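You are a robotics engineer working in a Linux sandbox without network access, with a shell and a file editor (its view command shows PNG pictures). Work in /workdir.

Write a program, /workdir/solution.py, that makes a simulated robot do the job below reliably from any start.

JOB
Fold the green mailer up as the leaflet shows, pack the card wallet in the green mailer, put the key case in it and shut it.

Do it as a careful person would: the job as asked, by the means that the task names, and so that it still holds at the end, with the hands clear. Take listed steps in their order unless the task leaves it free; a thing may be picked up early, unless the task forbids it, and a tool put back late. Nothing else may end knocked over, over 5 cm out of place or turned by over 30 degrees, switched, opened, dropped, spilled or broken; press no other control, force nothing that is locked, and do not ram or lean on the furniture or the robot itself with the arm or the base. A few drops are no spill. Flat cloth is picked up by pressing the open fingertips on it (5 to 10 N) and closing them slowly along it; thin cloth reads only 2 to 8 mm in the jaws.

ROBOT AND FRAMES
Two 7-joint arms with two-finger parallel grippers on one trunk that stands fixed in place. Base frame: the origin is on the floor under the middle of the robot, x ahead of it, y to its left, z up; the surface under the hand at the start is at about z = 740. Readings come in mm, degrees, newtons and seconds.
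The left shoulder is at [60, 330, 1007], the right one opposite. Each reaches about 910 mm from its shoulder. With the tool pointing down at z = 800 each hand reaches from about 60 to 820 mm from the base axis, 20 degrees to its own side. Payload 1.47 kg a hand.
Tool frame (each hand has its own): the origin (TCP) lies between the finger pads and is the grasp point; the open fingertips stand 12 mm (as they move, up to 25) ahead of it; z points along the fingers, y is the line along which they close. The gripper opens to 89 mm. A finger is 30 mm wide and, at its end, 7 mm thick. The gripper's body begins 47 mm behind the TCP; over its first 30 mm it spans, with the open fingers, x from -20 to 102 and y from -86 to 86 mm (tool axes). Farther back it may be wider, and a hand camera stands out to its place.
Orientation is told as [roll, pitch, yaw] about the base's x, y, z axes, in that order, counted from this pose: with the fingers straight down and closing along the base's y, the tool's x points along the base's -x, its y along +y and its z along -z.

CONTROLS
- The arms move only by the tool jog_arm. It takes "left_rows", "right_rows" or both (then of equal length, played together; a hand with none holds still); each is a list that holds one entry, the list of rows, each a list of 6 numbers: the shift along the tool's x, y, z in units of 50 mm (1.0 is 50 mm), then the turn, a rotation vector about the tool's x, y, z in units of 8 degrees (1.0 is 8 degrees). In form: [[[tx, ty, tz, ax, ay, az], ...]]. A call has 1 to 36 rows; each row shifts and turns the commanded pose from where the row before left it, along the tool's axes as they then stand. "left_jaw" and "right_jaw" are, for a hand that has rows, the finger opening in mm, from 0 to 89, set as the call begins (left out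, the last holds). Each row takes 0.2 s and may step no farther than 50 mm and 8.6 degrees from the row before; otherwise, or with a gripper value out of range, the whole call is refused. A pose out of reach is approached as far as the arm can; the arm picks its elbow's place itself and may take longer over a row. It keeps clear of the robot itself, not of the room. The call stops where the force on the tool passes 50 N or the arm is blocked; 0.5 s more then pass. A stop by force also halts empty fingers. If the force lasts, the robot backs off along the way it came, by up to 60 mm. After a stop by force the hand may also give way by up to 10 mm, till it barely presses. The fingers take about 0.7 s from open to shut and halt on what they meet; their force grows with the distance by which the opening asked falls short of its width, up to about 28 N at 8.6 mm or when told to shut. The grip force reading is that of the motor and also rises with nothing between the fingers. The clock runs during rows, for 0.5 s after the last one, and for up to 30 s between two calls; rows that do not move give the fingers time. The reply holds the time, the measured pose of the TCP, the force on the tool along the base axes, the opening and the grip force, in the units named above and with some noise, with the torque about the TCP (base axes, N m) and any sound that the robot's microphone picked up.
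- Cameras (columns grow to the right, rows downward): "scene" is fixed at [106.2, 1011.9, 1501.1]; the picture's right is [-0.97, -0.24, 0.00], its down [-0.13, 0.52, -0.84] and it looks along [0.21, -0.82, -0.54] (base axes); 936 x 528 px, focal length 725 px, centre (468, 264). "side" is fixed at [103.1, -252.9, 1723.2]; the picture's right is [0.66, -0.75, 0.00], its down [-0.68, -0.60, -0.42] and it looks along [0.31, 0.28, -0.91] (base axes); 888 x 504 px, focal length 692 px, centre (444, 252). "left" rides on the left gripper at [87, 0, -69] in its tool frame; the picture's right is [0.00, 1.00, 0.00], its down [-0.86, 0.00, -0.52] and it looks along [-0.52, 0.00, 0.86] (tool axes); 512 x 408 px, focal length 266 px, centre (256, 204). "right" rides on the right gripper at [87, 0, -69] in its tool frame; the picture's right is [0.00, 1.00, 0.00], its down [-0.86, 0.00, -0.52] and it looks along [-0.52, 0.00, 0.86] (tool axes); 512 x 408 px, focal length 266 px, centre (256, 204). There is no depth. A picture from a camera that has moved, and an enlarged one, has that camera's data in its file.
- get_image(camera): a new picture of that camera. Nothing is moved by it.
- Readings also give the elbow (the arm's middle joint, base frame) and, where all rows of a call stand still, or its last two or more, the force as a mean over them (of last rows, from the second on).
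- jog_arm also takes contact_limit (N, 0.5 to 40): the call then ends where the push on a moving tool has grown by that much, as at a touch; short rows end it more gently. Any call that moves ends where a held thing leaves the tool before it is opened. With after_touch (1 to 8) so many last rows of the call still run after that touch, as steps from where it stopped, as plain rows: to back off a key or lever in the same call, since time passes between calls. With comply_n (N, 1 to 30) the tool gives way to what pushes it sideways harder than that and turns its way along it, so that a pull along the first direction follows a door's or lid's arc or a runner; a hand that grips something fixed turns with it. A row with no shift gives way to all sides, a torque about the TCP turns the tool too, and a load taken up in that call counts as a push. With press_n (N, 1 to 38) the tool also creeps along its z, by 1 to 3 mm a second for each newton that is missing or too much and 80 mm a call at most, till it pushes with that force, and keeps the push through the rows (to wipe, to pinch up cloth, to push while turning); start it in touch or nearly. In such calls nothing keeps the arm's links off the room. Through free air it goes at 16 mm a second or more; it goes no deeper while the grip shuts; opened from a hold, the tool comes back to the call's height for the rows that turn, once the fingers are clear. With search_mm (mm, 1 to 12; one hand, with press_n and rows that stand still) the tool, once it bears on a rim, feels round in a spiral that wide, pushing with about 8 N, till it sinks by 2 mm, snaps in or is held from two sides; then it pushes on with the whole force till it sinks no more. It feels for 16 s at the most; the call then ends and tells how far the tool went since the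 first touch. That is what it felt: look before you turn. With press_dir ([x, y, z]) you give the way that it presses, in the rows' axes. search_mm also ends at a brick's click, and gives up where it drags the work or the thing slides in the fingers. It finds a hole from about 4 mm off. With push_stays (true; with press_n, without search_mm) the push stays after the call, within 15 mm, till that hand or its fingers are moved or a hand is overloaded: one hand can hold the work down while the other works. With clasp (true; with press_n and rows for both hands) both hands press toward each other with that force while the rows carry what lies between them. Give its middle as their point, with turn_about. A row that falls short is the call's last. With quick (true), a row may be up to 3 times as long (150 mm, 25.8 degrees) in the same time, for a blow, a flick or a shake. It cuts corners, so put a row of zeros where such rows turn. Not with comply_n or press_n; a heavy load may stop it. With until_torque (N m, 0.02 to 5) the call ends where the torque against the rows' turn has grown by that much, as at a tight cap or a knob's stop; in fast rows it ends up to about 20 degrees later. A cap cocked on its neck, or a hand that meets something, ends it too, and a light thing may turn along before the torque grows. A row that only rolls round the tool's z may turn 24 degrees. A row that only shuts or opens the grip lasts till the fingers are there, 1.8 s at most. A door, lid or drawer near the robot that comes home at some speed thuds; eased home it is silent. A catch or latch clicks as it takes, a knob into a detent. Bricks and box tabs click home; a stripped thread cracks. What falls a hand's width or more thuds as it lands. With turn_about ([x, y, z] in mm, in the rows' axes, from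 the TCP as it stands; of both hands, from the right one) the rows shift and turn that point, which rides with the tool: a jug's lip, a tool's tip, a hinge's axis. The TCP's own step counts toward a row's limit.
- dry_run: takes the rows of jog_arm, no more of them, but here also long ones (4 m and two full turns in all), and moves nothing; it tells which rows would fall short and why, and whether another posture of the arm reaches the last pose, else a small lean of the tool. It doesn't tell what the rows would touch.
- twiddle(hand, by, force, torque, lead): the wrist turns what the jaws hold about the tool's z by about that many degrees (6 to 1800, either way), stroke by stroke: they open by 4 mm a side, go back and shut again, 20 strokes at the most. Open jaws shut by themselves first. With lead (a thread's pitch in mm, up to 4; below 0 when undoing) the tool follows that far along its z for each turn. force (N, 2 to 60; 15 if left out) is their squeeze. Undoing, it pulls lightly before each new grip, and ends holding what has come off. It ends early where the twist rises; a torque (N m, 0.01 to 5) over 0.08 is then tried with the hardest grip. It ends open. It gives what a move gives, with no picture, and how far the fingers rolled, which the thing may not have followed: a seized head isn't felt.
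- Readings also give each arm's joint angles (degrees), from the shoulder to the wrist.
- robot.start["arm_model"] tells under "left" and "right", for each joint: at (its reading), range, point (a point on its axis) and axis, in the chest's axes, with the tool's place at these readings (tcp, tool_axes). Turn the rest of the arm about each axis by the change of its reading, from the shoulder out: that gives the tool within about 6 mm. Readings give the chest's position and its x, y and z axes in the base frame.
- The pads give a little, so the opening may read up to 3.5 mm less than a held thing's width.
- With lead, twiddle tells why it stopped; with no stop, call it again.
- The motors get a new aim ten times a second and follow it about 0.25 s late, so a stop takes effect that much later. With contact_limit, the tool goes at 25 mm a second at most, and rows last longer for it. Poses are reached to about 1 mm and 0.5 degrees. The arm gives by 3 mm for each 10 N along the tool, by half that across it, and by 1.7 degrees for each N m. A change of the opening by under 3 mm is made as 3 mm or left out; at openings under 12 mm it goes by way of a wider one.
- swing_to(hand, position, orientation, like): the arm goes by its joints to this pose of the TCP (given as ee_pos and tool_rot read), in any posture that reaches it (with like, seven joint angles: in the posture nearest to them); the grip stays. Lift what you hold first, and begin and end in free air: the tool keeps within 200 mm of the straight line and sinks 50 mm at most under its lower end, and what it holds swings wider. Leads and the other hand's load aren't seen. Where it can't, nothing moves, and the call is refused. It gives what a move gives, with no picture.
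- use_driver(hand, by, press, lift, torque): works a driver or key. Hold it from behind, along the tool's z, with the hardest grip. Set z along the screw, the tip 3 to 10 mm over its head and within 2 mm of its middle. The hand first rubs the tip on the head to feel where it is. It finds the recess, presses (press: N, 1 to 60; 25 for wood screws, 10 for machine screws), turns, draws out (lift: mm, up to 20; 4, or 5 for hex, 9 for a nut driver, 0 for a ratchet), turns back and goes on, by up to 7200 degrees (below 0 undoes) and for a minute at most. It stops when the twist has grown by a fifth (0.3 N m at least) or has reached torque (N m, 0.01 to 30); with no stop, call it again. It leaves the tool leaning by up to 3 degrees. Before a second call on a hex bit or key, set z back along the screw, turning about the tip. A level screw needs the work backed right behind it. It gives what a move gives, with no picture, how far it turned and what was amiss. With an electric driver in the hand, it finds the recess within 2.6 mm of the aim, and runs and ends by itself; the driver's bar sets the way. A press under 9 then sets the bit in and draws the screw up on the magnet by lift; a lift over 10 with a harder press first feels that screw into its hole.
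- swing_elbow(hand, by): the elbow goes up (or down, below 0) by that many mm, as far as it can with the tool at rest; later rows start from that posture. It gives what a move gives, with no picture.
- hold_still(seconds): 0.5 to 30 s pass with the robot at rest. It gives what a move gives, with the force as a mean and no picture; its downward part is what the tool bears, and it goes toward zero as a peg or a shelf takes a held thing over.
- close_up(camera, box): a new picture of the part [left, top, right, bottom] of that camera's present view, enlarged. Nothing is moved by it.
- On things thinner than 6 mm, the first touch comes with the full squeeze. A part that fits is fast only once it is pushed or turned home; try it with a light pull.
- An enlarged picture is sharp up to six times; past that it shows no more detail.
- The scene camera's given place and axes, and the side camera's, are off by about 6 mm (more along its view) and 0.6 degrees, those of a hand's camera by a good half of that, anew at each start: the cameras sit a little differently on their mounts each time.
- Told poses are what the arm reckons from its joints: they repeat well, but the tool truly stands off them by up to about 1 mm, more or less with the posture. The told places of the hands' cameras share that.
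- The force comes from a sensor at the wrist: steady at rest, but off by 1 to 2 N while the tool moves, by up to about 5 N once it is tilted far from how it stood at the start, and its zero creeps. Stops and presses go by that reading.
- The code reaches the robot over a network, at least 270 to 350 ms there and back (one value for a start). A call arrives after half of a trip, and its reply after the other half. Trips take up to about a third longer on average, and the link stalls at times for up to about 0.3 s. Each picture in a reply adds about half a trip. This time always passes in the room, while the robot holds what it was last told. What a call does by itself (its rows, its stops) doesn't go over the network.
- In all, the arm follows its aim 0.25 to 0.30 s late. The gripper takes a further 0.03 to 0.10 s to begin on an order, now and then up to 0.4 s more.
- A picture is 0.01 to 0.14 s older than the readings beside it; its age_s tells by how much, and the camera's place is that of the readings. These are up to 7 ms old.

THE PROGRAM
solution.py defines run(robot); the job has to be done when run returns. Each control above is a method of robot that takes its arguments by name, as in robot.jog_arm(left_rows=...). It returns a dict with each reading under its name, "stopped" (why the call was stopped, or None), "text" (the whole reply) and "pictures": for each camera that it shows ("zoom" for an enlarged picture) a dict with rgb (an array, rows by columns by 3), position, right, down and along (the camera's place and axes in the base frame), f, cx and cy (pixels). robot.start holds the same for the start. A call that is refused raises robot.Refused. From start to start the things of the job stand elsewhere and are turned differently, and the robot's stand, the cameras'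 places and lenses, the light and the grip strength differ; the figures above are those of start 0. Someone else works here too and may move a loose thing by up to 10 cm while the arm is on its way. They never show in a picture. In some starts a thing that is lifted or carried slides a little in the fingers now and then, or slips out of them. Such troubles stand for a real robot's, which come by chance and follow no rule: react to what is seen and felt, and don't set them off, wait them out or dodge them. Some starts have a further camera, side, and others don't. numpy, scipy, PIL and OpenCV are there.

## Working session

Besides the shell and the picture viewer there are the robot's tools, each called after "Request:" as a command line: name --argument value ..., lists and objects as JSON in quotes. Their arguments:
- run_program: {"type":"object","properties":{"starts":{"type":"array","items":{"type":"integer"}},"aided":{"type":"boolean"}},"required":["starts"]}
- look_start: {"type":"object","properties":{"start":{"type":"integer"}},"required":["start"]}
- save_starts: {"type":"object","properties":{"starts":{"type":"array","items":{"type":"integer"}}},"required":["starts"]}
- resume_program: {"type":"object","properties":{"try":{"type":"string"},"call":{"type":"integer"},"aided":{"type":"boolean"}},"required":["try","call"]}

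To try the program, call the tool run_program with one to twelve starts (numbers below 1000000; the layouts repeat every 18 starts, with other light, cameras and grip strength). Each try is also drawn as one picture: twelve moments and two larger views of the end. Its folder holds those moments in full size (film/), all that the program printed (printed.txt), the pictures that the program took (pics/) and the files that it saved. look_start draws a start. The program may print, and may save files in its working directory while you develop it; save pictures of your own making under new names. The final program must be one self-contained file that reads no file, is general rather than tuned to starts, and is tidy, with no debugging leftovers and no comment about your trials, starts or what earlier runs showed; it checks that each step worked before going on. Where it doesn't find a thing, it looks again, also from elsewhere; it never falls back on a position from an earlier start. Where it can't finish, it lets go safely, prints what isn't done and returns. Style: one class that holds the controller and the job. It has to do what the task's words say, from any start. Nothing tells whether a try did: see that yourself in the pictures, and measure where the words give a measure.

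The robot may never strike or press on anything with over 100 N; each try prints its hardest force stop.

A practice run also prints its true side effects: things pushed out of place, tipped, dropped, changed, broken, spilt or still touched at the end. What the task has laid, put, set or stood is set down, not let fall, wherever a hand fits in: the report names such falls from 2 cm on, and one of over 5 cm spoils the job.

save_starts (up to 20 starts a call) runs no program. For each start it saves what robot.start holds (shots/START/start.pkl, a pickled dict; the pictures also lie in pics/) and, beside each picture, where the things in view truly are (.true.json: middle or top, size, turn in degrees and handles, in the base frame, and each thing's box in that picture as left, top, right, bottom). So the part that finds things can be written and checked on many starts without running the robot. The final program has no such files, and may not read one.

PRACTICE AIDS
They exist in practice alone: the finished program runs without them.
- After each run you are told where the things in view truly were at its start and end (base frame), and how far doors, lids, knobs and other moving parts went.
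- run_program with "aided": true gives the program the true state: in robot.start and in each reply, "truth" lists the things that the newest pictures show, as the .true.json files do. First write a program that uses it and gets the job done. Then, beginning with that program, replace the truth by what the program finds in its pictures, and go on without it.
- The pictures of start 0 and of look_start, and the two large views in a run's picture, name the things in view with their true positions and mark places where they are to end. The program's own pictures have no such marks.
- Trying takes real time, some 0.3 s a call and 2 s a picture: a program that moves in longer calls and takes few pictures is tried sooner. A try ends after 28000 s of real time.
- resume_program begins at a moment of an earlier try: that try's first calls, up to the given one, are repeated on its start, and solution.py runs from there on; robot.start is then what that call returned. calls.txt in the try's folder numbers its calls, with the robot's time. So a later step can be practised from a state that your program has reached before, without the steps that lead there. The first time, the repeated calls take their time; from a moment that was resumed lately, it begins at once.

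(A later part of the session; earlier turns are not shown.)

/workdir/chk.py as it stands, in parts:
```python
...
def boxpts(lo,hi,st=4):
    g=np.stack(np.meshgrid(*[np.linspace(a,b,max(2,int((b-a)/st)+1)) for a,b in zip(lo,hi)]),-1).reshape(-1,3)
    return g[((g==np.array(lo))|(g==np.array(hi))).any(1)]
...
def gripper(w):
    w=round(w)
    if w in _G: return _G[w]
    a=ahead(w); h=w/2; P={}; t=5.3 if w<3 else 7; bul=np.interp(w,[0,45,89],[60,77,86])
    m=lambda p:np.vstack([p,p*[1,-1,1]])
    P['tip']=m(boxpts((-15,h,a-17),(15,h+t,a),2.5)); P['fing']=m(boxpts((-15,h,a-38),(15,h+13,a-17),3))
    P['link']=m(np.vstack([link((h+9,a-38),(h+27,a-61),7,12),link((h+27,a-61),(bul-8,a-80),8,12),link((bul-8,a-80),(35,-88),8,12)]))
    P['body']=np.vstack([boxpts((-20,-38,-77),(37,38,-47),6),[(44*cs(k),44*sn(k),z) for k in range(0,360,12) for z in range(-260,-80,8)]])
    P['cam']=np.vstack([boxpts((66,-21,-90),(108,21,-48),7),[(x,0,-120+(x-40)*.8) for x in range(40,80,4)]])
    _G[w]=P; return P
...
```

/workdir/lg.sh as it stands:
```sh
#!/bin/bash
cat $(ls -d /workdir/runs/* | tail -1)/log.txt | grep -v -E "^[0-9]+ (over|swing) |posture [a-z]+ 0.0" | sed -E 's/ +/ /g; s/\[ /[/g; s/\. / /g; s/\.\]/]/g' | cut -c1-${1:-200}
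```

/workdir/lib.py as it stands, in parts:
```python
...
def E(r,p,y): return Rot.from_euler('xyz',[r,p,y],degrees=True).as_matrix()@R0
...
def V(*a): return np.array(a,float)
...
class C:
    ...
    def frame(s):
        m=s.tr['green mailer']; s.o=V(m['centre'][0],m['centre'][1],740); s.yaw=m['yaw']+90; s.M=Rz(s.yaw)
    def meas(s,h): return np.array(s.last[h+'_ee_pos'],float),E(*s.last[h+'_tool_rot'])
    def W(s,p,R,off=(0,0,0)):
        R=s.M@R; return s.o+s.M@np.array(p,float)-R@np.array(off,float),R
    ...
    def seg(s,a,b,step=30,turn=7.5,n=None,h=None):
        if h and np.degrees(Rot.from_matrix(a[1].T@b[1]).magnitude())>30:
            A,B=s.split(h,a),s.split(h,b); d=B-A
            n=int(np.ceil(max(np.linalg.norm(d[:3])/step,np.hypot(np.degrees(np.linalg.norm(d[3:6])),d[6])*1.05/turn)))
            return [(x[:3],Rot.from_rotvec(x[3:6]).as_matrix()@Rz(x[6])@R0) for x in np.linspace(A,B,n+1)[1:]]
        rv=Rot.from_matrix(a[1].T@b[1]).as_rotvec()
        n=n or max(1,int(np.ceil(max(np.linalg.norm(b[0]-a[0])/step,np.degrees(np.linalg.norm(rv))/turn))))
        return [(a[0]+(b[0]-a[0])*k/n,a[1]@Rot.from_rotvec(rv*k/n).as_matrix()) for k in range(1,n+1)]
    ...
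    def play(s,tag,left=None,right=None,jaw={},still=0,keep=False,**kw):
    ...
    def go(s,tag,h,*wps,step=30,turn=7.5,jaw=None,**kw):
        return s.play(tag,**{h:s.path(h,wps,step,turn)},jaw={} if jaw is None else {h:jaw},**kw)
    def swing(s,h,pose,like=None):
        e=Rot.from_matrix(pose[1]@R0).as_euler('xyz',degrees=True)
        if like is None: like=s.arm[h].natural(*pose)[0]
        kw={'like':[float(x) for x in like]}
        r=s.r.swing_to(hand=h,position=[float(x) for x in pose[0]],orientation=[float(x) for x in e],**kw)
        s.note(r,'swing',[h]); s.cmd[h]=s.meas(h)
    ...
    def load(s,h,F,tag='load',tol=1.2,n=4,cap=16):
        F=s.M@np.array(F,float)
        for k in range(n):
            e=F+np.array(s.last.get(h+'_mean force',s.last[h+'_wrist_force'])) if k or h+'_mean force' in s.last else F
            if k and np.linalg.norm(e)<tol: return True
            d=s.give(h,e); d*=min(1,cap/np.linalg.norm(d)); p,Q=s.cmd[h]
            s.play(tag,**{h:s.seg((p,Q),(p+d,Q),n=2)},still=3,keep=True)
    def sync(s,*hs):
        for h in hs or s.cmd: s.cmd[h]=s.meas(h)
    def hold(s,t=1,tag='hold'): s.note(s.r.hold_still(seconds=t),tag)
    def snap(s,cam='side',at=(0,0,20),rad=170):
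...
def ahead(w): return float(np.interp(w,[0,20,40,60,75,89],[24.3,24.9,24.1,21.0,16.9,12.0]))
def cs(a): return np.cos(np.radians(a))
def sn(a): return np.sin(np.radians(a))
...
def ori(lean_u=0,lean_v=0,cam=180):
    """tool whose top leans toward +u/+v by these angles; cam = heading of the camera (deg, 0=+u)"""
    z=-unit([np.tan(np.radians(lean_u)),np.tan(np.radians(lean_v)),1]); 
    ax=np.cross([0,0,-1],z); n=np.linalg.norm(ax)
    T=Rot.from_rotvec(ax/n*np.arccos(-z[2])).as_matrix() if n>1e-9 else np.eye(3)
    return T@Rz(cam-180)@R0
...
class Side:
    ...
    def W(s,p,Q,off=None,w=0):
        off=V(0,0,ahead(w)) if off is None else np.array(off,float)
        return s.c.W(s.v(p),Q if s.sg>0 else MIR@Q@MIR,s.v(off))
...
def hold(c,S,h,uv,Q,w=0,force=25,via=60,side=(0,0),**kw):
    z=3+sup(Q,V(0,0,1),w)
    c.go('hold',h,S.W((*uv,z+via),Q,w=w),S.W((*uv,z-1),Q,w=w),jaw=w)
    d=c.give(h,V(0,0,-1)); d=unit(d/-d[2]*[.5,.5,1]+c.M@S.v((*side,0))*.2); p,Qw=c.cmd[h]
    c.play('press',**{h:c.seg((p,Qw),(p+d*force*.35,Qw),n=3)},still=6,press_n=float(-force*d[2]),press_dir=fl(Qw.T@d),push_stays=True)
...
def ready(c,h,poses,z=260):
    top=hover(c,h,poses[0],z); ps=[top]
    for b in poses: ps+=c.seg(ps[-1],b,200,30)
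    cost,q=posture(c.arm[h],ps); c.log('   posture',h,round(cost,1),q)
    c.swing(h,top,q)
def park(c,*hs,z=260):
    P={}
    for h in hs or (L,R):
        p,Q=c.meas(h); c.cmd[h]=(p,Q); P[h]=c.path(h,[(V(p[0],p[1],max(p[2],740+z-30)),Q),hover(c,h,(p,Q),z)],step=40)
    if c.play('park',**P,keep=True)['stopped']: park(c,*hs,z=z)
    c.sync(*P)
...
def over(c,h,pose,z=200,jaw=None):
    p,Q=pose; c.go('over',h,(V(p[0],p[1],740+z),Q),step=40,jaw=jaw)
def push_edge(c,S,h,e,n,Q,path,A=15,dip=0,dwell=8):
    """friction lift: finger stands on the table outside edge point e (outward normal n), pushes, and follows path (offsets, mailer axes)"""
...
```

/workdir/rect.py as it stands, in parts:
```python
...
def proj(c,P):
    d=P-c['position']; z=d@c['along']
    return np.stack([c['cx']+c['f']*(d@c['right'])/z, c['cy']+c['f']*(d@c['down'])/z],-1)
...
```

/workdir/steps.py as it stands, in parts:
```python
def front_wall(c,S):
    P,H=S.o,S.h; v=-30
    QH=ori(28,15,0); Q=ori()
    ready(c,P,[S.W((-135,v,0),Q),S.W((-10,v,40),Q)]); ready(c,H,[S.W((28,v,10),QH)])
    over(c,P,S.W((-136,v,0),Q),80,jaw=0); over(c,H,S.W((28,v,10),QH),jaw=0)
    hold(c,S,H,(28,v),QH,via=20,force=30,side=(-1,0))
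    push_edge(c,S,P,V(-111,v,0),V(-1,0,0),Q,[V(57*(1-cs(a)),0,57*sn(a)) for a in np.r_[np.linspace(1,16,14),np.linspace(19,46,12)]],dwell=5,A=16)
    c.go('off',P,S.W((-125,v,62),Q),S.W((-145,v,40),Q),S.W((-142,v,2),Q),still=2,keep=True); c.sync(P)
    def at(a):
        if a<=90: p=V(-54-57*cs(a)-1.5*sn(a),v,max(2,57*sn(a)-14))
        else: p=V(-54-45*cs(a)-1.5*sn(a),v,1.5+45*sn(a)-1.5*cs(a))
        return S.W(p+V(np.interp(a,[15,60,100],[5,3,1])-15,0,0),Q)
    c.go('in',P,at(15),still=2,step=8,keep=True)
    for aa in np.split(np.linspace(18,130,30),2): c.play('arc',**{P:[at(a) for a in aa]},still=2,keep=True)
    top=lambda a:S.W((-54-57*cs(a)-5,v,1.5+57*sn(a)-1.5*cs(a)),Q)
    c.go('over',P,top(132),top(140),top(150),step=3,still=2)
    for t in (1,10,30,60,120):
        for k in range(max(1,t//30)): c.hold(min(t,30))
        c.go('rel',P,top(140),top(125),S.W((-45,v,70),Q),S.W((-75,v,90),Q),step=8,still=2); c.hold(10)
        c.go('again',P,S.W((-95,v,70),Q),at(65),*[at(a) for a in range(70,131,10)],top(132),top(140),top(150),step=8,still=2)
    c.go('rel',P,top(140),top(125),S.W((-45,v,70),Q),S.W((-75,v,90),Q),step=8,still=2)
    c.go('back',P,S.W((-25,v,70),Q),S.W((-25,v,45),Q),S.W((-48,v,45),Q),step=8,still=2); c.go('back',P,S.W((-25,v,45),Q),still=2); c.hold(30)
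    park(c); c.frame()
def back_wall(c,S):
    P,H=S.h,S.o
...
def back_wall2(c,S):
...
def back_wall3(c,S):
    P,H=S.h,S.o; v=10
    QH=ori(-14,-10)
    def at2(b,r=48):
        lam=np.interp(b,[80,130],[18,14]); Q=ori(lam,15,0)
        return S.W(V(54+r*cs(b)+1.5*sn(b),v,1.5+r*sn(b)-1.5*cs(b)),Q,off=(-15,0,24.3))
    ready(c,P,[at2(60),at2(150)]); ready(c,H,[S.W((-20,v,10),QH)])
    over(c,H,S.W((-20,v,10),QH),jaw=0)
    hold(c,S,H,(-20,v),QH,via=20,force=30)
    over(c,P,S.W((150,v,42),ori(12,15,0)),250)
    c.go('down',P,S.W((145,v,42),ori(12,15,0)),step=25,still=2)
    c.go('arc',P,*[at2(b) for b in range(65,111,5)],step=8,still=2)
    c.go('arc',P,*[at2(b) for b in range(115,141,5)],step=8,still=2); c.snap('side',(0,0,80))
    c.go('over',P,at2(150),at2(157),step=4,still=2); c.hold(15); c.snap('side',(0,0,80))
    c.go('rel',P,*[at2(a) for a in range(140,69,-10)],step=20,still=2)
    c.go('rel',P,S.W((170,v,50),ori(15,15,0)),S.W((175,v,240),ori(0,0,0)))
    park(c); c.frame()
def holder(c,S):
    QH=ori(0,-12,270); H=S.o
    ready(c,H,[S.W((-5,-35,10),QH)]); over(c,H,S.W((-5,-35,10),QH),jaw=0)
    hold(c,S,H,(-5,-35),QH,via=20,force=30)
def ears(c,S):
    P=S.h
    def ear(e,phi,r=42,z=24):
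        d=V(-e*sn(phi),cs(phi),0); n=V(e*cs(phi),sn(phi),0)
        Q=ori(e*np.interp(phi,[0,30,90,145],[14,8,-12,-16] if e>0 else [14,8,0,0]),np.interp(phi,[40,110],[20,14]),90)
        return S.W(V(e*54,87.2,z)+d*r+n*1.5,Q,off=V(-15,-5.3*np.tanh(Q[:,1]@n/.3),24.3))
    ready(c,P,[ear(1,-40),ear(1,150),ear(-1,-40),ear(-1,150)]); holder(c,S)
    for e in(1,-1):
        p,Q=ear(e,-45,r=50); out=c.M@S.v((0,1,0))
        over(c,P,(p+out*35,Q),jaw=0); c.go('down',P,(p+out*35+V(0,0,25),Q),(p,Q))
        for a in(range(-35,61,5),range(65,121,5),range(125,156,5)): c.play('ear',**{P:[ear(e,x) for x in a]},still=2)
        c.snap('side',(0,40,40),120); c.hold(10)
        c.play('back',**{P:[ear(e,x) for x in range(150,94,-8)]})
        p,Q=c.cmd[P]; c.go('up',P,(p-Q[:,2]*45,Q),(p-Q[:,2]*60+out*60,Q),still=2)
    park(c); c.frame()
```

View /tmp/a.png

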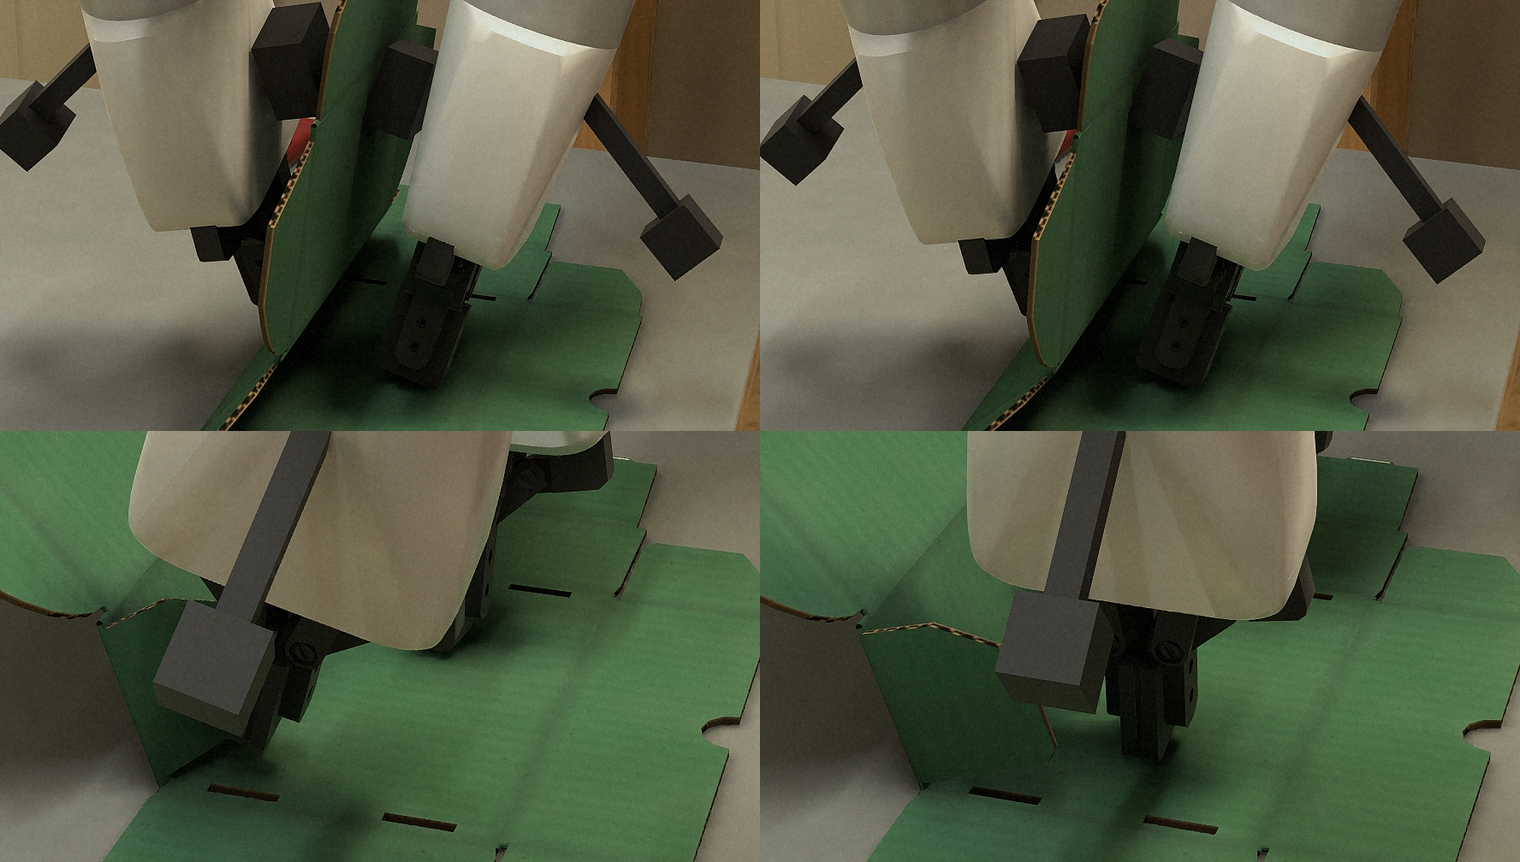

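```bash
cd /workdir
python3 - <<'EOF'
s=open('/workdir/chk.py').read()
s=s.replace("boxpts((-20,-38,-77),(37,38,-47),6),[(44*cs(k),44*sn(k),z) for k in range(0,360,12) for z in range(-260,-80,8)]]","boxpts((-22,-50,-100),(38,50,-47),6),boxpts((-52,-20,-151),(-25,20,-101),6),[(40*cs(k),44*sn(k),z) for k in range(0,360,12) for z in range(-260,-100,8)]]")
s=s.replace("boxpts((66,-21,-90),(108,21,-48),7)","boxpts((72,-14,-86),(102,14,-54),7)")
open('/workdir/chk.py','w').write(s)
s=open('/workdir/steps.py').read()
a=s.index("    for t in (1,10,30,60,120):"); b=s.index("    park(c); c.frame()\ndef back_wall(")
s=s[:a]+"    c.hold(12)\n    c.go('rel',P,top(140),top(125),S.W((-45,v,70),Q),S.W((-75,v,90),Q),step=8,still=2)\n"+s[b:]
s=s.replace("""c.go('arc',P,*[at2(b) for b in range(115,141,5)],step=8,still=2); c.snap('side',(0,0,80))
    c.go('over',P,at2(150),at2(157),step=4,still=2); c.hold(15); c.snap('side',(0,0,80))""",
"""c.go('arc',P,*[at2(b) for b in range(115,141,5)],step=8,still=2,keep=True)
    c.go('more',P,at2(150),at2(160),step=4,still=2,keep=True); c.load(P,V(-9,0,-25),n=2); c.hold(12)""")
s=s.replace("""c.go('rel',P,*[at2(a) for a in range(140,69,-10)],step=20,still=2)
    c.go('rel',P,S.W((170,v,50)""","""c.go('rel',P,*[at2(a) for a in range(150,69,-10)],step=12,still=2,keep=True)
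    c.go('rel',P,S.W((170,v,50)""")
s=s.replace("QH=ori(0,-12,270); H=S.o","QH=ori(-4,-10,248); H=S.o").replace("(-5,-35,10)","(-8,-35,10)").replace("hold(c,S,H,(-5,-35)","hold(c,S,H,(-8,-35)")
s=s.replace("r=42,z=24","r=42,z=19").replace("c.snap('side',(0,40,40),120); c.hold(10)","c.hold(10)")
s=s.replace("for a in(range(-35,61,5),range(65,121,5),range(125,156,5))","for a in(range(-35,91,5),range(95,154,5))")
s=s.replace("""c.go('up',P,(p-Q[:,2]*45,Q),(p-Q[:,2]*60+out*60,Q),still=2)
    park(c); c.frame()""","""c.go('up',P,(p-Q[:,2]*45,Q),(p-Q[:,2]*60+out*60,Q),still=2)
    if square:
        Q=ori(-20,12,90); f=lambda u,z:S.W((u,65,z),Q,off=(0,-5.3*np.sign(Q[0,1]),24.3))
        c.go('square',P,f(-95,90),f(-90,42),f(-53.5,42),step=15,still=3); c.go('back',P,f(-90,42),f(-90,100),still=2)
        Q=ori(20,20,90); f=lambda u,z:S.W((u,55,z),Q,off=(0,5.3*np.sign(Q[0,1]),24.3))
        c.go('round',P,S.W((-60,180,150),ori(0,15,90)),S.W((170,180,150),Q),f(170,130),step=30)
        c.go('square',P,f(57,140),step=15,still=3); c.go('back',P,f(120,140),still=2)
    park(c); c.frame()""").replace("def ears(c,S):","def ears(c,S,square=False):")
s+='''
def side(c,S):
    P=S.h; u=-8
    def dr(a): return V(0,cs(a),sn(a))
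    def chain(a,t,r): return V(u,90.7,1.5)+58.1*dr(a)+6.7*dr(a+t/2)+r*dr(a+t)+1.5*dr(a+t-90)
    def at(a,t,r,lean,w):
        return S.W(chain(a,t,r),ori(-8,lean),off=(0,-(w/2+(5.3 if t<80 else 0)),ahead(w)))
    Q=ori(0,0,270)
    ready(c,P,[S.W((u,235,0),Q),at(0,15,40,45,0),at(90,125,47,0,48)]); holder(c,S)
    over(c,P,S.W((u,238,0),Q),80,jaw=0)
    push_edge(c,S,P,V(u,213,0),V(0,1,0),Q,[V(0,-60*(1-cs(a)),60*sn(a)) for a in np.r_[np.linspace(1,16,12),np.linspace(19,52,14)]],dwell=5,A=10)
    c.snap('side',(0,140,30),120)
    Q=ori(0,42)
    c.go('off',P,S.W((u,230,75),ori(0,0,270)),S.W((u,250,60),ori(0,0,270)),S.W((u,250,40),Q),S.W((u,236,5.5),Q),still=2,keep=True); c.sync(P)
    c.go('under',P,S.W((u,203,5.5),Q),step=8,still=2)
    c.go('raise',P,at(8,20,38,43,0),at(20,22,34,45,0),at(32,25,29,45,0),at(45,28,25,45,0),step=8,still=2)
    c.go('raise',P,at(58,30,25,45,0),at(70,30,25,45,0),at(80,30,26,45,0),step=8,still=2)
    c.play('open',**{P:c.seg(c.cmd[P],at(80,30,26,45,48),n=2)},jaw={P:48},still=3)
    c.go('fold',P,at(90,35,30,45,48),at(90,50,36,38,48),at(90,75,38,30,48),step=6,still=2); c.snap('side',(0,80,50),120)
    c.go('fold',P,at(90,90,38,18,48),at(90,110,41,6,48),step=6,still=2)
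    Q=ori(-8,0); g=lambda w,z:S.W((u,93.5-w/2,z),Q,w=w)
    c.go('down',P,g(48,30),g(48,14),step=6,still=2); c.snap('side',(0,80,50),120)
    for w in(38,28,19,10,0): c.play('shut',**{P:c.seg(c.cmd[P],g(max(w,12),14),n=1)},jaw={P:w},still=3)
    c.play('open',**{P:[]},jaw={P:24},still=4)
    p,Q=c.cmd[P]; c.go('up',P,(p-Q[:,2]*70,Q),still=2); c.snap('side',(0,80,50),120)
    park(c); c.frame()
'''
open('/workdir/steps.py','w').write(s)
EOF
cat > e1.py <<'EOF'
def run(robot):
    c=C(robot); S=Side(c,1); T=Side(c,-1)
    c.swing(L,(V(480,200,1000),E(0,0,0))); c.swing(R,(V(480,-200,1000),E(0,0,0)))
    front_wall(c,S); back_wall(c,S); back_wall2(c,S); back_wall3(c,S); ears(c,S); ears(c,T,True); side(c,S)
EOF
cat lib.py steps.py e1.py > solution.py; python3 -c "import solution"
```

```text
(no output)
```

Request:
run_program --starts '[13]' --aided true

```text
start 13: the program crashed; ended at 247 s after 72 calls; force stops 1, the hardest at 53 N; side effects: mailer is still touched; picture: runs/027_start13/film.png
truly, at the start (base frame, mm): green mailer middle [447.0, 29.0, 741.0], turned -90.0 degrees; card wallet middle [654.0, 285.0, 748.0], turned 105.0 degrees; green mailer inside top [451.0, 29.0, 743.0], turned -90.0 degrees; key case middle [582.0, -198.0, 748.0], turned -7.0 degrees; thread reel middle [610.0, 415.0, 764.0], turned -90.0 degrees; green mailer right inner wall middle [449.0, -155.0, 741.0], turned to 0.0 degrees (shut 90.0, open 0.0); leather jaw cover middle [515.0, 425.0, 751.0], turned -102.0 degrees; green mailer right back ear middle [530.0, -81.0, 741.0], turned to 0.0 degrees (shut 90.0, open 0.0); green mailer right wall top middle [449.0, -123.0, 741.0], turned to 0.0 degrees (shut 90.0, open 0.0); green mailer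 right lid wing middle [613.0, -70.0, 741.0], turned to 0.0 degrees (shut 90.0, open 0.0); thread reel middle [610.0, 490.0, 764.0], turned -90.0 degrees; green mailer right outer wall middle [448.0, -91.0, 741.0], turned to -0.0 degrees (shut 90.0, open 0.0); leather jaw cover middle [515.0, 490.0, 751.0], turned -82.0 degrees; pin knob middle [430.0, 428.0, 749.0], turned 90.0 degrees; green mailer left inner wall middle [446.0, 213.0, 741.0], turned to 0.0 degrees (shut 90.0, open 0.0); pin knob middle [430.0, 490.0, 749.0], turned 90.0 degrees
truly, at the end (base frame, mm): green mailer middle [438.0, 11.0, 741.0], turned -83.0 degrees; card wallet middle [654.0, 285.0, 748.0], turned 105.0 degrees; green mailer inside top [442.0, 12.0, 743.0], turned -83.0 degrees; key case middle [582.0, -198.0, 748.0], turned -7.0 degrees; green mailer left back ear middle [466.0, 119.0, 771.0], turned to 47.1 degrees (shut 90.0, open 0.0); green mailer front wall middle [382.0, 5.0, 770.0], turned to 86.4 degrees (shut 90.0, open 0.0); green mailer left wall top middle [420.0, 162.0, 742.0], turned to 1.1 degrees (shut 90.0, open 0.0); green mailer left outer wall middle [424.0, 130.0, 742.0], turned to 0.1 degrees (shut 90.0, open 0.0); green mailer left inner wall middle [417.0, 194.0, 742.0], turned to 0.0 degrees (shut 90.0, open 0.0); green mailer back wall middle [495.0, 18.0, 770.0], turned to 83.3 degrees (shut 90.0, open 0.0); green mailer left lid wing middle [477.0, 110.0, 853.0], turned to 47.9 degrees (shut 90.0, open 0.0); green mailer right outer wall middle [452.0, -108.0, 742.0], turned to 0.7 degrees (shut 90.0, open 0.0); green mailer right front ear middle [390.0, -106.0, 769.0], turned to -11.7 degrees (shut 90.0, open 0.0); green mailer right back ear middle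 [508.0, -93.0, 769.0], turned to -1.2 degrees (shut 90.0, open 0.0); green mailer left front ear middle [365.0, 114.0, 769.0], turned to -11.7 degrees (shut 90.0, open 0.0); green mailer lid middle [503.0, 19.0, 851.0], turned to 1.1 degrees (shut 90.0, open 0.0)
truly, parts that move: green mailer right inner wall turns from 90 (shut) to 0 (open) degrees: 0 at the start, 0 to 0.3 on the way, 0.2 at the end; green mailer right back ear turns from 90 (shut) to 0 (open) degrees: 0 at the start, -14.3 to 0.1 on the way, -1.2 at the end; green mailer right wall top turns from 90 (shut) to 0 (open) degrees: 0 at the start, -0.3 to 0 on the way, -0.2 at the end; green mailer right lid wing turns from 90 (shut) to 0 (open) degrees: 0 at the start, 0 to 0 on the way, 0 at the end; green mailer right outer wall turns from 90 (shut) to 0 (open) degrees: -0 at the start, -0 to 1.1 on the way, 0.7 at the end; green mailer left inner wall turns from 90 (shut) to 0 (open) degrees: 0 at the start, 0 to 0 on the way, 0 at the end; green mailer left wall top turns from 90 (shut) to 0 (open) degrees: 0 at the start, 0 to 3.8 on the way, 1.1 at the end; green mailer left outer wall turns from 90 (shut) to 0 (open) degrees: -0 at the start, -4.3 to 0.1 on the way, 0.1 at the end
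Traceback (most recent call last):
  File "solution.py", line 346, in run
    front_wall(c,S); back_wall(c,S); back_wall2(c,S); back_wall3(c,S); ears(c,S); ears(c,T,True); side(c,S)
                                                                       ~~~~^^^^^
  File "solution.py", line 308, in ears
    c.play('back',**{P:[ear(e,x) for x in range(150,94,-8)]})
    ~~~~~~^^^^^^^^^^^^^^^^^^^^^^^^^^^^^^^^^^^^^^^^^^^^^^^^^^^
  File "solution.py", line 99, in play
    r=s.r.jog_arm(**a,**kw)
Refused: row 1 steps farther than a row can; nothing moved
```

```bash
cd /workdir && ./lg.sh | sed -n '9,200p' | cut -c1-170 | grep -v -E "^[0-9]+ (low|in|off|load|press) "
```

```text
15 arc t=45 | r [-39.8 -28.5 63.1] F[-3 0.2 1.9] w0 || F125 box[4 0 -0.5]1
17 hold t=62 | l [39.8 -23.8 30.3] F[4.6 0.3 27.9] w0 | r [-8.6 -28.5 59.5] F[-2.6 -0.4 7.2] w0 || F145 rfe-26 lfe-26 box[4 0 -0.5]1
18 rel t=66 | r [-74.6 -29.8 113.3] F[-0.1 -0.2 0.2] w0 || F87 rfe-12 lfe-12 box[4 0 -0.5]1
19 park t=69 | l [37.1 99.8 243 ] F[0 -0.5 -1.1] w0 | r [-74.6 -158.6 260.2] F[0.2 -0.1 0 ] w0 || lfe-12 rfe-12 F87 box[-1 2 0.5]1
 posture left 40.8 [2.1 26.5 20 77.7 -9 77.3 -137.9]
 posture right 10.0 [-23.3 -32.1 40 142.2 53.5 49.1 163.9]
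24 hold t=88 | r [1.9 29.5 30 ] F[-0.2 0.8 2.2] w0 || F87 lfe-12 rfe-12
28 lift t=100 | l [189.9 110.1 91.9] F[7.1 2.6 3.3] w0 || lw14 F87 B3 lfe-12 L39 rfe-12
31 lift t=110 | l [161.6 99.7 114.4] F[1.6 2.6 -1.1] w0 || lw4 F87 B24 lfe-12 L43 rfe-12
32 lift t=114 | l [54.2 99.2 146.1] F[0.9 0.4 0.2] w0 || lw2 F87 B73 L44 lfe-12 rfe-12
33 rel t=117 | l [190.7 146 148.1] F[-0.2 1.1 -1.1] w0 || F87 B31 lw1 lfe-12 L21 rfe-12
34 park t=121 | l [191.2 145.9 259.9] F[-0.3 1 -0.8] w0 | r [-3.5 -158.4 249.3] F[-0.4 0 0.5] w0 || lw1 rfe-12 L21 F87 B31
38 hold t=131 | r [-1.4 -172.2 25.6] F[-0.6 -0.2 1.9] w70 || rfe-12 F87 B31 lw1 L21
41 arc t=142 | l [-98 -13.6 122.3] F[-0.3 0 0.4] w0 || T2 rfe-12 L41 F87 lw1 lfe-12 B121
42 hold t=148 | l [-97.8 -13.5 122.5] F[-0.4 0.2 0.5] w0 | r [-2.3 -171.9 23.3] F[-3.4 1.1 30.6] w74 || T2 rfe-12 L41 F87 lw1 lfe-12 B121
43 rel t=151 | l [143.6 -14 206.2] F[-0.1 0.1 -0.2] w0 || T2 rfe-12 L23 lw1 F87 B69
44 park t=152 | l [144.4 22.7 239.7] F[-0.3 0.2 -0.2] w0 | r [-6.8 -174.5 76.4] F[-0.4 -0.1 0.5] w69 STOP stopped in row 3 (right hand): the held thing left the tool; the
45 park t=154 | l [145.9 97.6 259.5] F[-0.4 0.1 0 ] w0 | r [-7.5 -174.8 260.5] F[-0.1 -0.1 0.8] w69 || T2 lw1 L23 rfe-12 B68 F87
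49 hold t=167 | r [-25.9 4.7 30.1] F[-0.5 -0.1 2.4] w0 || F87 B68 lfe-12 rfe-12 L23 T2 lw1
52 down t=174 | l [149.3 16.8 65.8] F[-0.3 -0.1 -0.6] w0 || F87 L23 B68 lfe-12 rfe-12 lw1 T2
53 arc t=178 | l [61.5 16.4 68.2] F[5.7 -0.8 -0.9] w0 || F87 B108 L3 lw1 lfe-12 rfe-12 T1
54 arc t=180 | l [43.9 16.8 59.9] F[7.2 0.6 7.1] w0 || F87 B130 L-32 lw1 lfe-12 rfe-12 T1
55 more t=183 | l [39.6 16.5 53.9] F[8.6 2.1 19.9] w0 || F87 B138 L-44 lw1 lbe-7 lfe-12 rfe-12 T1 rbe-7
58 hold t=199 | l [38.5 17.1 51 ] F[10.8 -1.1 21 ] w0 | r [-27 4.4 29.6] F[-6.7 -5 31.1] w0 || F87 B142 L-49 lbe-14 lw1 lfe-12 rfe-12 T1 rbe-14
59 rel t=203 | l [93.4 16.4 64.9] F[-0.1 -0.2 -0.7] w0 || F87 B100 L-21 lw1 lbe-1 lfe-12 rfe-12 T1 rbe-1
60 rel t=206 | l [174.4 10.1 265 ] F[0.1 -0.8 0.1] w0 || F87 B80 T1 lfe-12 rfe-12 lbe-1 L-21 rbe-1
61 park t=209 | l [176.2 97.4 259.4] F[0.1 -0.5 0.2] w0 | r [-31.5 -159 243.8] F[-0.2 0.1 0.5] w0 || T1 lw1 L-22 rfe-12 rbe-1 lbe-1 F87 B80 box[-3 -1.9 -0.5]0
65 hold t=222 | r [-9.1 -39 29.5] F[0.2 0.5 2.3] w0 || F87 B80 rfe-12 rbe-1 L-22 lfe-12 lw1
68 down t=229 | l [99 143.3 35.3] F[0.1 0.1 0.1] w0 || lbe-1 F87 B80 lw1 rfe-12 rbe-1 L-22
69 ear t=235 | l [16.3 133.2 48.6] F[5.2 41.5 20.8] w0 || lbe30 lt4 lo-4 F87 B101 lw40 ro1 rfe-12 rbe-1 lfe-12 L-4 box[-4.2 -9.9 1.5]5
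 SHORT left [7.9 23.8 10.6] [16.5, 7.5, 9.4, 148.0, 46.0, 9.5, 74.1]
70 ear t=236 | l [14.6 124.9 48.3] F[-0.8 -3.3 0.6] w0 STOP stopped in row 2 (left hand): the force on the tool passed its limit at 53 || lbe47 lt1 F86 B84 lw48 ro1 rfe-1
71 hold t=247 | l [17.5 130.9 47.9] F[-0 0.4 -0.2] w0 | r [-9.1 -50 29.8] F[-0.2 0.1 0.3] w0 || lbe47 F86 lt1 B83 lw48 ro1 rfe-12 rbe-1 lfe-12 L1 box[-4.3 -15.9 -0.5]6
```

View /workdir/runs/027_start13/film/11_247s.png

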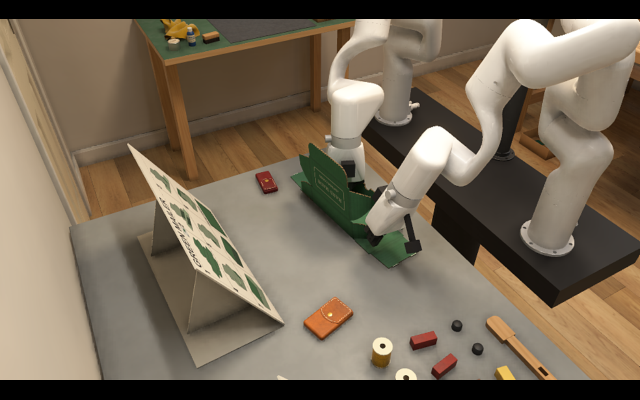

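```bash
cd /workdir && cat > e1.py <<'EOF'
def run(robot):
    c=C(robot)
    c.swing(R,(V(400,-400,1050),E(0,0,0)))
    p=V(400,268,880)
    for yaw,w in((18.5,0),(108.5,0),(108.5,48),(108.5,89)):
        c.swing(L,(p,E(0,0,yaw))); c.play('j',left=[],jaw={L:w},still=5)
        robot.close_up(camera='side',box=[244,0,644,350])
        print(c.meas(L))
EOF
cat lib.py steps.py e1.py > solution.py
```

```text
(no output)
```

Request:
run_program --starts '[13]'

```text
start 13: the program crashed; ended at 0 s after 0 calls; force stops 0; side effects: none; picture: runs/028_start13/film.png
truly, at the start (base frame, mm): green mailer middle [447.0, 29.0, 741.0], turned -90.0 degrees; card wallet middle [654.0, 285.0, 748.0], turned 105.0 degrees; green mailer inside top [451.0, 29.0, 743.0], turned -90.0 degrees; key case middle [582.0, -198.0, 748.0], turned -7.0 degrees; thread reel middle [610.0, 415.0, 764.0], turned -90.0 degrees; green mailer right inner wall middle [449.0, -155.0, 741.0], turned to 0.0 degrees (shut 90.0, open 0.0); leather jaw cover middle [515.0, 425.0, 751.0], turned -102.0 degrees; green mailer right back ear middle [530.0, -81.0, 741.0], turned to 0.0 degrees (shut 90.0, open 0.0); green mailer right wall top middle [449.0, -123.0, 741.0], turned to 0.0 degrees (shut 90.0, open 0.0); green mailer right lid wing middle [613.0, -70.0, 741.0], turned to 0.0 degrees (shut 90.0, open 0.0); thread reel middle [610.0, 490.0, 764.0], turned -90.0 degrees; green mailer right outer wall middle [448.0, -91.0, 741.0], turned to -0.0 degrees (shut 90.0, open 0.0); leather jaw cover middle [515.0, 490.0, 751.0], turned -82.0 degrees; pin knob middle [430.0, 428.0, 749.0], turned 90.0 degrees; green mailer left inner wall middle [446.0, 213.0, 741.0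], turned to 0.0 degrees (shut 90.0, open 0.0); pin knob middle [430.0, 490.0, 749.0], turned 90.0 degrees
truly, at the end (base frame, mm): green mailer middle [447.0, 29.0, 741.0], turned -90.0 degrees; card wallet middle [654.0, 285.0, 748.0], turned 105.0 degrees; green mailer inside top [451.0, 29.0, 743.0], turned -90.0 degrees; key case middle [582.0, -198.0, 748.0], turned -7.0 degrees; thread reel middle [610.0, 415.0, 764.0], turned -90.0 degrees; green mailer right inner wall middle [449.0, -155.0, 741.0], turned to 0.0 degrees (shut 90.0, open 0.0); leather jaw cover middle [515.0, 425.0, 751.0], turned -102.0 degrees; green mailer right back ear middle [530.0, -81.0, 741.0], turned to 0.0 degrees (shut 90.0, open 0.0); green mailer right wall top middle [449.0, -123.0, 741.0], turned to 0.0 degrees (shut 90.0, open 0.0); green mailer right lid wing middle [613.0, -70.0, 741.0], turned to 0.0 degrees (shut 90.0, open 0.0); thread reel middle [610.0, 490.0, 764.0], turned -90.0 degrees; green mailer right outer wall middle [448.0, -91.0, 741.0], turned to -0.0 degrees (shut 90.0, open 0.0); leather jaw cover middle [515.0, 490.0, 751.0], turned -82.0 degrees; pin knob middle [430.0, 428.0, 749.0], turned 90.0 degrees; green mailer left inner wall middle [446.0, 213.0, 741.0], turned to 0.0 degrees (shut 90.0, open 0.0); pin knob middle [430.0, 490.0, 749.0], turned 90.0 degrees
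truly, parts that move: green mailer right inner wall turns from 90 (shut) to 0 (open) degrees: 0 at the start, 0 to 0 on the way, 0 at the end; green mailer right back ear turns from 90 (shut) to 0 (open) degrees: 0 at the start, 0 to 0 on the way, 0 at the end; green mailer right wall top turns from 90 (shut) to 0 (open) degrees: 0 at the start, 0 to 0 on the way, 0 at the end; green mailer right lid wing turns from 90 (shut) to 0 (open) degrees: 0 at the start, 0 to 0 on the way, 0 at the end; green mailer right outer wall turns from 90 (shut) to 0 (open) degrees: -0 at the start, -0 to -0 on the way, -0 at the end; green mailer left inner wall turns from 90 (shut) to 0 (open) degrees: 0 at the start, 0 to 0 on the way, 0 at the end
Traceback (most recent call last):
  File "solution.py", line 344, in run
    c=C(robot)
  File "solution.py", line 41, in __init__
    s.tr={}; s.truth(robot.start); s.frame()
                                   ~~~~~~~^^
  File "solution.py", line 50, in frame
    m=s.tr['green mailer']; s.o=V(m['centre'][0],m['centre'][1],740); s.yaw=m['yaw']+90; s.M=Rz(s.yaw)
      ~~~~^^^^^^^^^^^^^^^^
KeyError: 'green mailer'
```

Request:
run_program --starts '[13]' --aided true

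```text
start 13: the program ran to its end; ended at 26 s after 13 calls; force stops 0; side effects: none; picture: runs/029_start13/film.png
truly, at the start (base frame, mm): green mailer middle [447.0, 29.0, 741.0], turned -90.0 degrees; card wallet middle [654.0, 285.0, 748.0], turned 105.0 degrees; green mailer inside top [451.0, 29.0, 743.0], turned -90.0 degrees; key case middle [582.0, -198.0, 748.0], turned -7.0 degrees; thread reel middle [610.0, 415.0, 764.0], turned -90.0 degrees; green mailer right inner wall middle [449.0, -155.0, 741.0], turned to 0.0 degrees (shut 90.0, open 0.0); leather jaw cover middle [515.0, 425.0, 751.0], turned -102.0 degrees; green mailer right back ear middle [530.0, -81.0, 741.0], turned to 0.0 degrees (shut 90.0, open 0.0); green mailer right wall top middle [449.0, -123.0, 741.0], turned to 0.0 degrees (shut 90.0, open 0.0); green mailer right lid wing middle [613.0, -70.0, 741.0], turned to 0.0 degrees (shut 90.0, open 0.0); thread reel middle [610.0, 490.0, 764.0], turned -90.0 degrees; green mailer right outer wall middle [448.0, -91.0, 741.0], turned to -0.0 degrees (shut 90.0, open 0.0); leather jaw cover middle [515.0, 490.0, 751.0], turned -82.0 degrees; pin knob middle [430.0, 428.0, 749.0], turned 90.0 degrees; green mailer left inner wall middle [446.0, 213.0, 741.0], turned to 0.0 degrees (shut 90.0, open 0.0); pin knob middle [430.0, 490.0, 749.0], turned 90.0 degrees
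truly, at the end (base frame, mm): green mailer middle [447.0, 29.0, 741.0], turned -90.0 degrees; card wallet middle [654.0, 285.0, 748.0], turned 105.0 degrees; green mailer inside top [451.0, 29.0, 743.0], turned -90.0 degrees; key case middle [582.0, -198.0, 748.0], turned -7.0 degrees; green mailer left inner wall middle [446.0, 213.0, 741.0], turned to 0.0 degrees (shut 90.0, open 0.0); green mailer left wall top middle [446.0, 182.0, 741.0], turned to 0.0 degrees (shut 90.0, open 0.0); green mailer left outer wall middle [447.0, 149.0, 741.0], turned to -0.0 degrees (shut 90.0, open 0.0); green mailer left front ear middle [365.0, 140.0, 741.0], turned to -0.0 degrees (shut 90.0, open 0.0); pin knob middle [430.0, 428.0, 749.0], turned 90.0 degrees; green mailer left back ear middle [528.0, 141.0, 741.0], turned to 0.0 degrees (shut 90.0, open 0.0); leather jaw cover middle [515.0, 425.0, 751.0], turned -102.0 degrees; pin knob middle [430.0, 490.0, 749.0], turned 90.0 degrees; green mailer front wall middle [365.0, 29.0, 741.0], turned to 0.0 degrees (shut 90.0, open 0.0); leather jaw cover middle [515.0, 490.0, 751.0], turned -82.0 degrees; thread reel middle [610.0, 415.0, 764.0], turned -90.0 degrees; green mailer left lid wing middle [612.0, 131.0, 741.0], turned to 0.0 degrees (shut 90.0, open 0.0)
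truly, parts that move: green mailer right inner wall turns from 90 (shut) to 0 (open) degrees: 0 at the start, 0 to 0 on the way, 0 at the end; green mailer right back ear turns from 90 (shut) to 0 (open) degrees: 0 at the start, 0 to 0 on the way, 0 at the end; green mailer right wall top turns from 90 (shut) to 0 (open) degrees: 0 at the start, 0 to 0 on the way, 0 at the end; green mailer right lid wing turns from 90 (shut) to 0 (open) degrees: 0 at the start, 0 to 0 on the way, 0 at the end; green mailer right outer wall turns from 90 (shut) to 0 (open) degrees: -0 at the start, -0 to -0 on the way, -0 at the end; green mailer left inner wall turns from 90 (shut) to 0 (open) degrees: 0 at the start, 0 to 0 on the way, 0 at the end; green mailer left wall top turns from 90 (shut) to 0 (open) degrees: 0 at the start, 0 to 0 on the way, 0 at the end; green mailer left back ear turns from 90 (shut) to 0 (open) degrees: 0 at the start, 0 to 0 on the way, 0 at the end
(array([400.1, 267.7, 880. ]), array([[-0.9, -0.3, -0. ],
       [-0.3,  0.9, -0. ],
       [ 0. , -0. , -1. ]]))
(array([400.3, 268. , 880.1]), array([[ 0.3, -0.9,  0. ],
       [-0.9, -0.3,  0. ],
       [ 0. , -0. , -1. ]]))
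(array([400.3, 268. , 880.1]), array([[ 0.3, -0.9,  0. ],
       [-0.9, -0.3,  0. ],
       [ 0. , -0. , -1. ]]))
(array([400.3, 268. , 880.1]), array([[ 0.3, -0.9,  0. ],
       [-0.9, -0.3,  0. ],
       [ 0. , -0. , -1. ]]))
```

```bash
cd /workdir && cat > t2.py <<'EOF'
exec(open('chk.py').read())
from rect import load,proj
import glob
from PIL import Image
fs=sorted(glob.glob(sorted(glob.glob('runs/*'))[-1]+'/pics/*zoom.png')); out=[]
for f,(yaw,w) in zip(fs,((18.5,0),(108.5,0),(108.5,48),(108.5,89))):
    c=load(f); Q=E(0,0,yaw); p=V(400,268,880); ax=Q[:,0] if yaw<90 else Q[:,1]; s=2.4
    a=np.arange(-115,115,1/s); z=np.arange(-200,35,1/s)
    P=p+z[:,None,None]*Q[:,2]+a[None,:,None]*ax; q=proj(c,P).astype(np.float32)-.5
    im=cv2.remap(c['rgb'],q[...,0],q[...,1],cv2.INTER_CUBIC); im=(255*(im/255)**.6).astype(np.uint8)
    for k in range(-100,101,20): cv2.line(im,(int((k+115)*s),0),(int((k+115)*s),999),(255,255,0) if k==0 else (90,160,255),1); cv2.putText(im,str(k),(int((k+115)*s),12),0,.4,(255,0,0))
    for k in range(-200,31,20): cv2.line(im,(0,int((k+200)*s)),(999,int((k+200)*s)),(255,255,0) if k==0 else (90,160,255),1); cv2.putText(im,str(k),(0,int((k+200)*s)),0,.4,(255,0,0))
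    out.append(im)
Image.fromarray(np.vstack([np.hstack(out[:2]),np.hstack(out[2:])])).save('/tmp/a.png')
EOF
python3 t2.py
```

```text
(no output)
```

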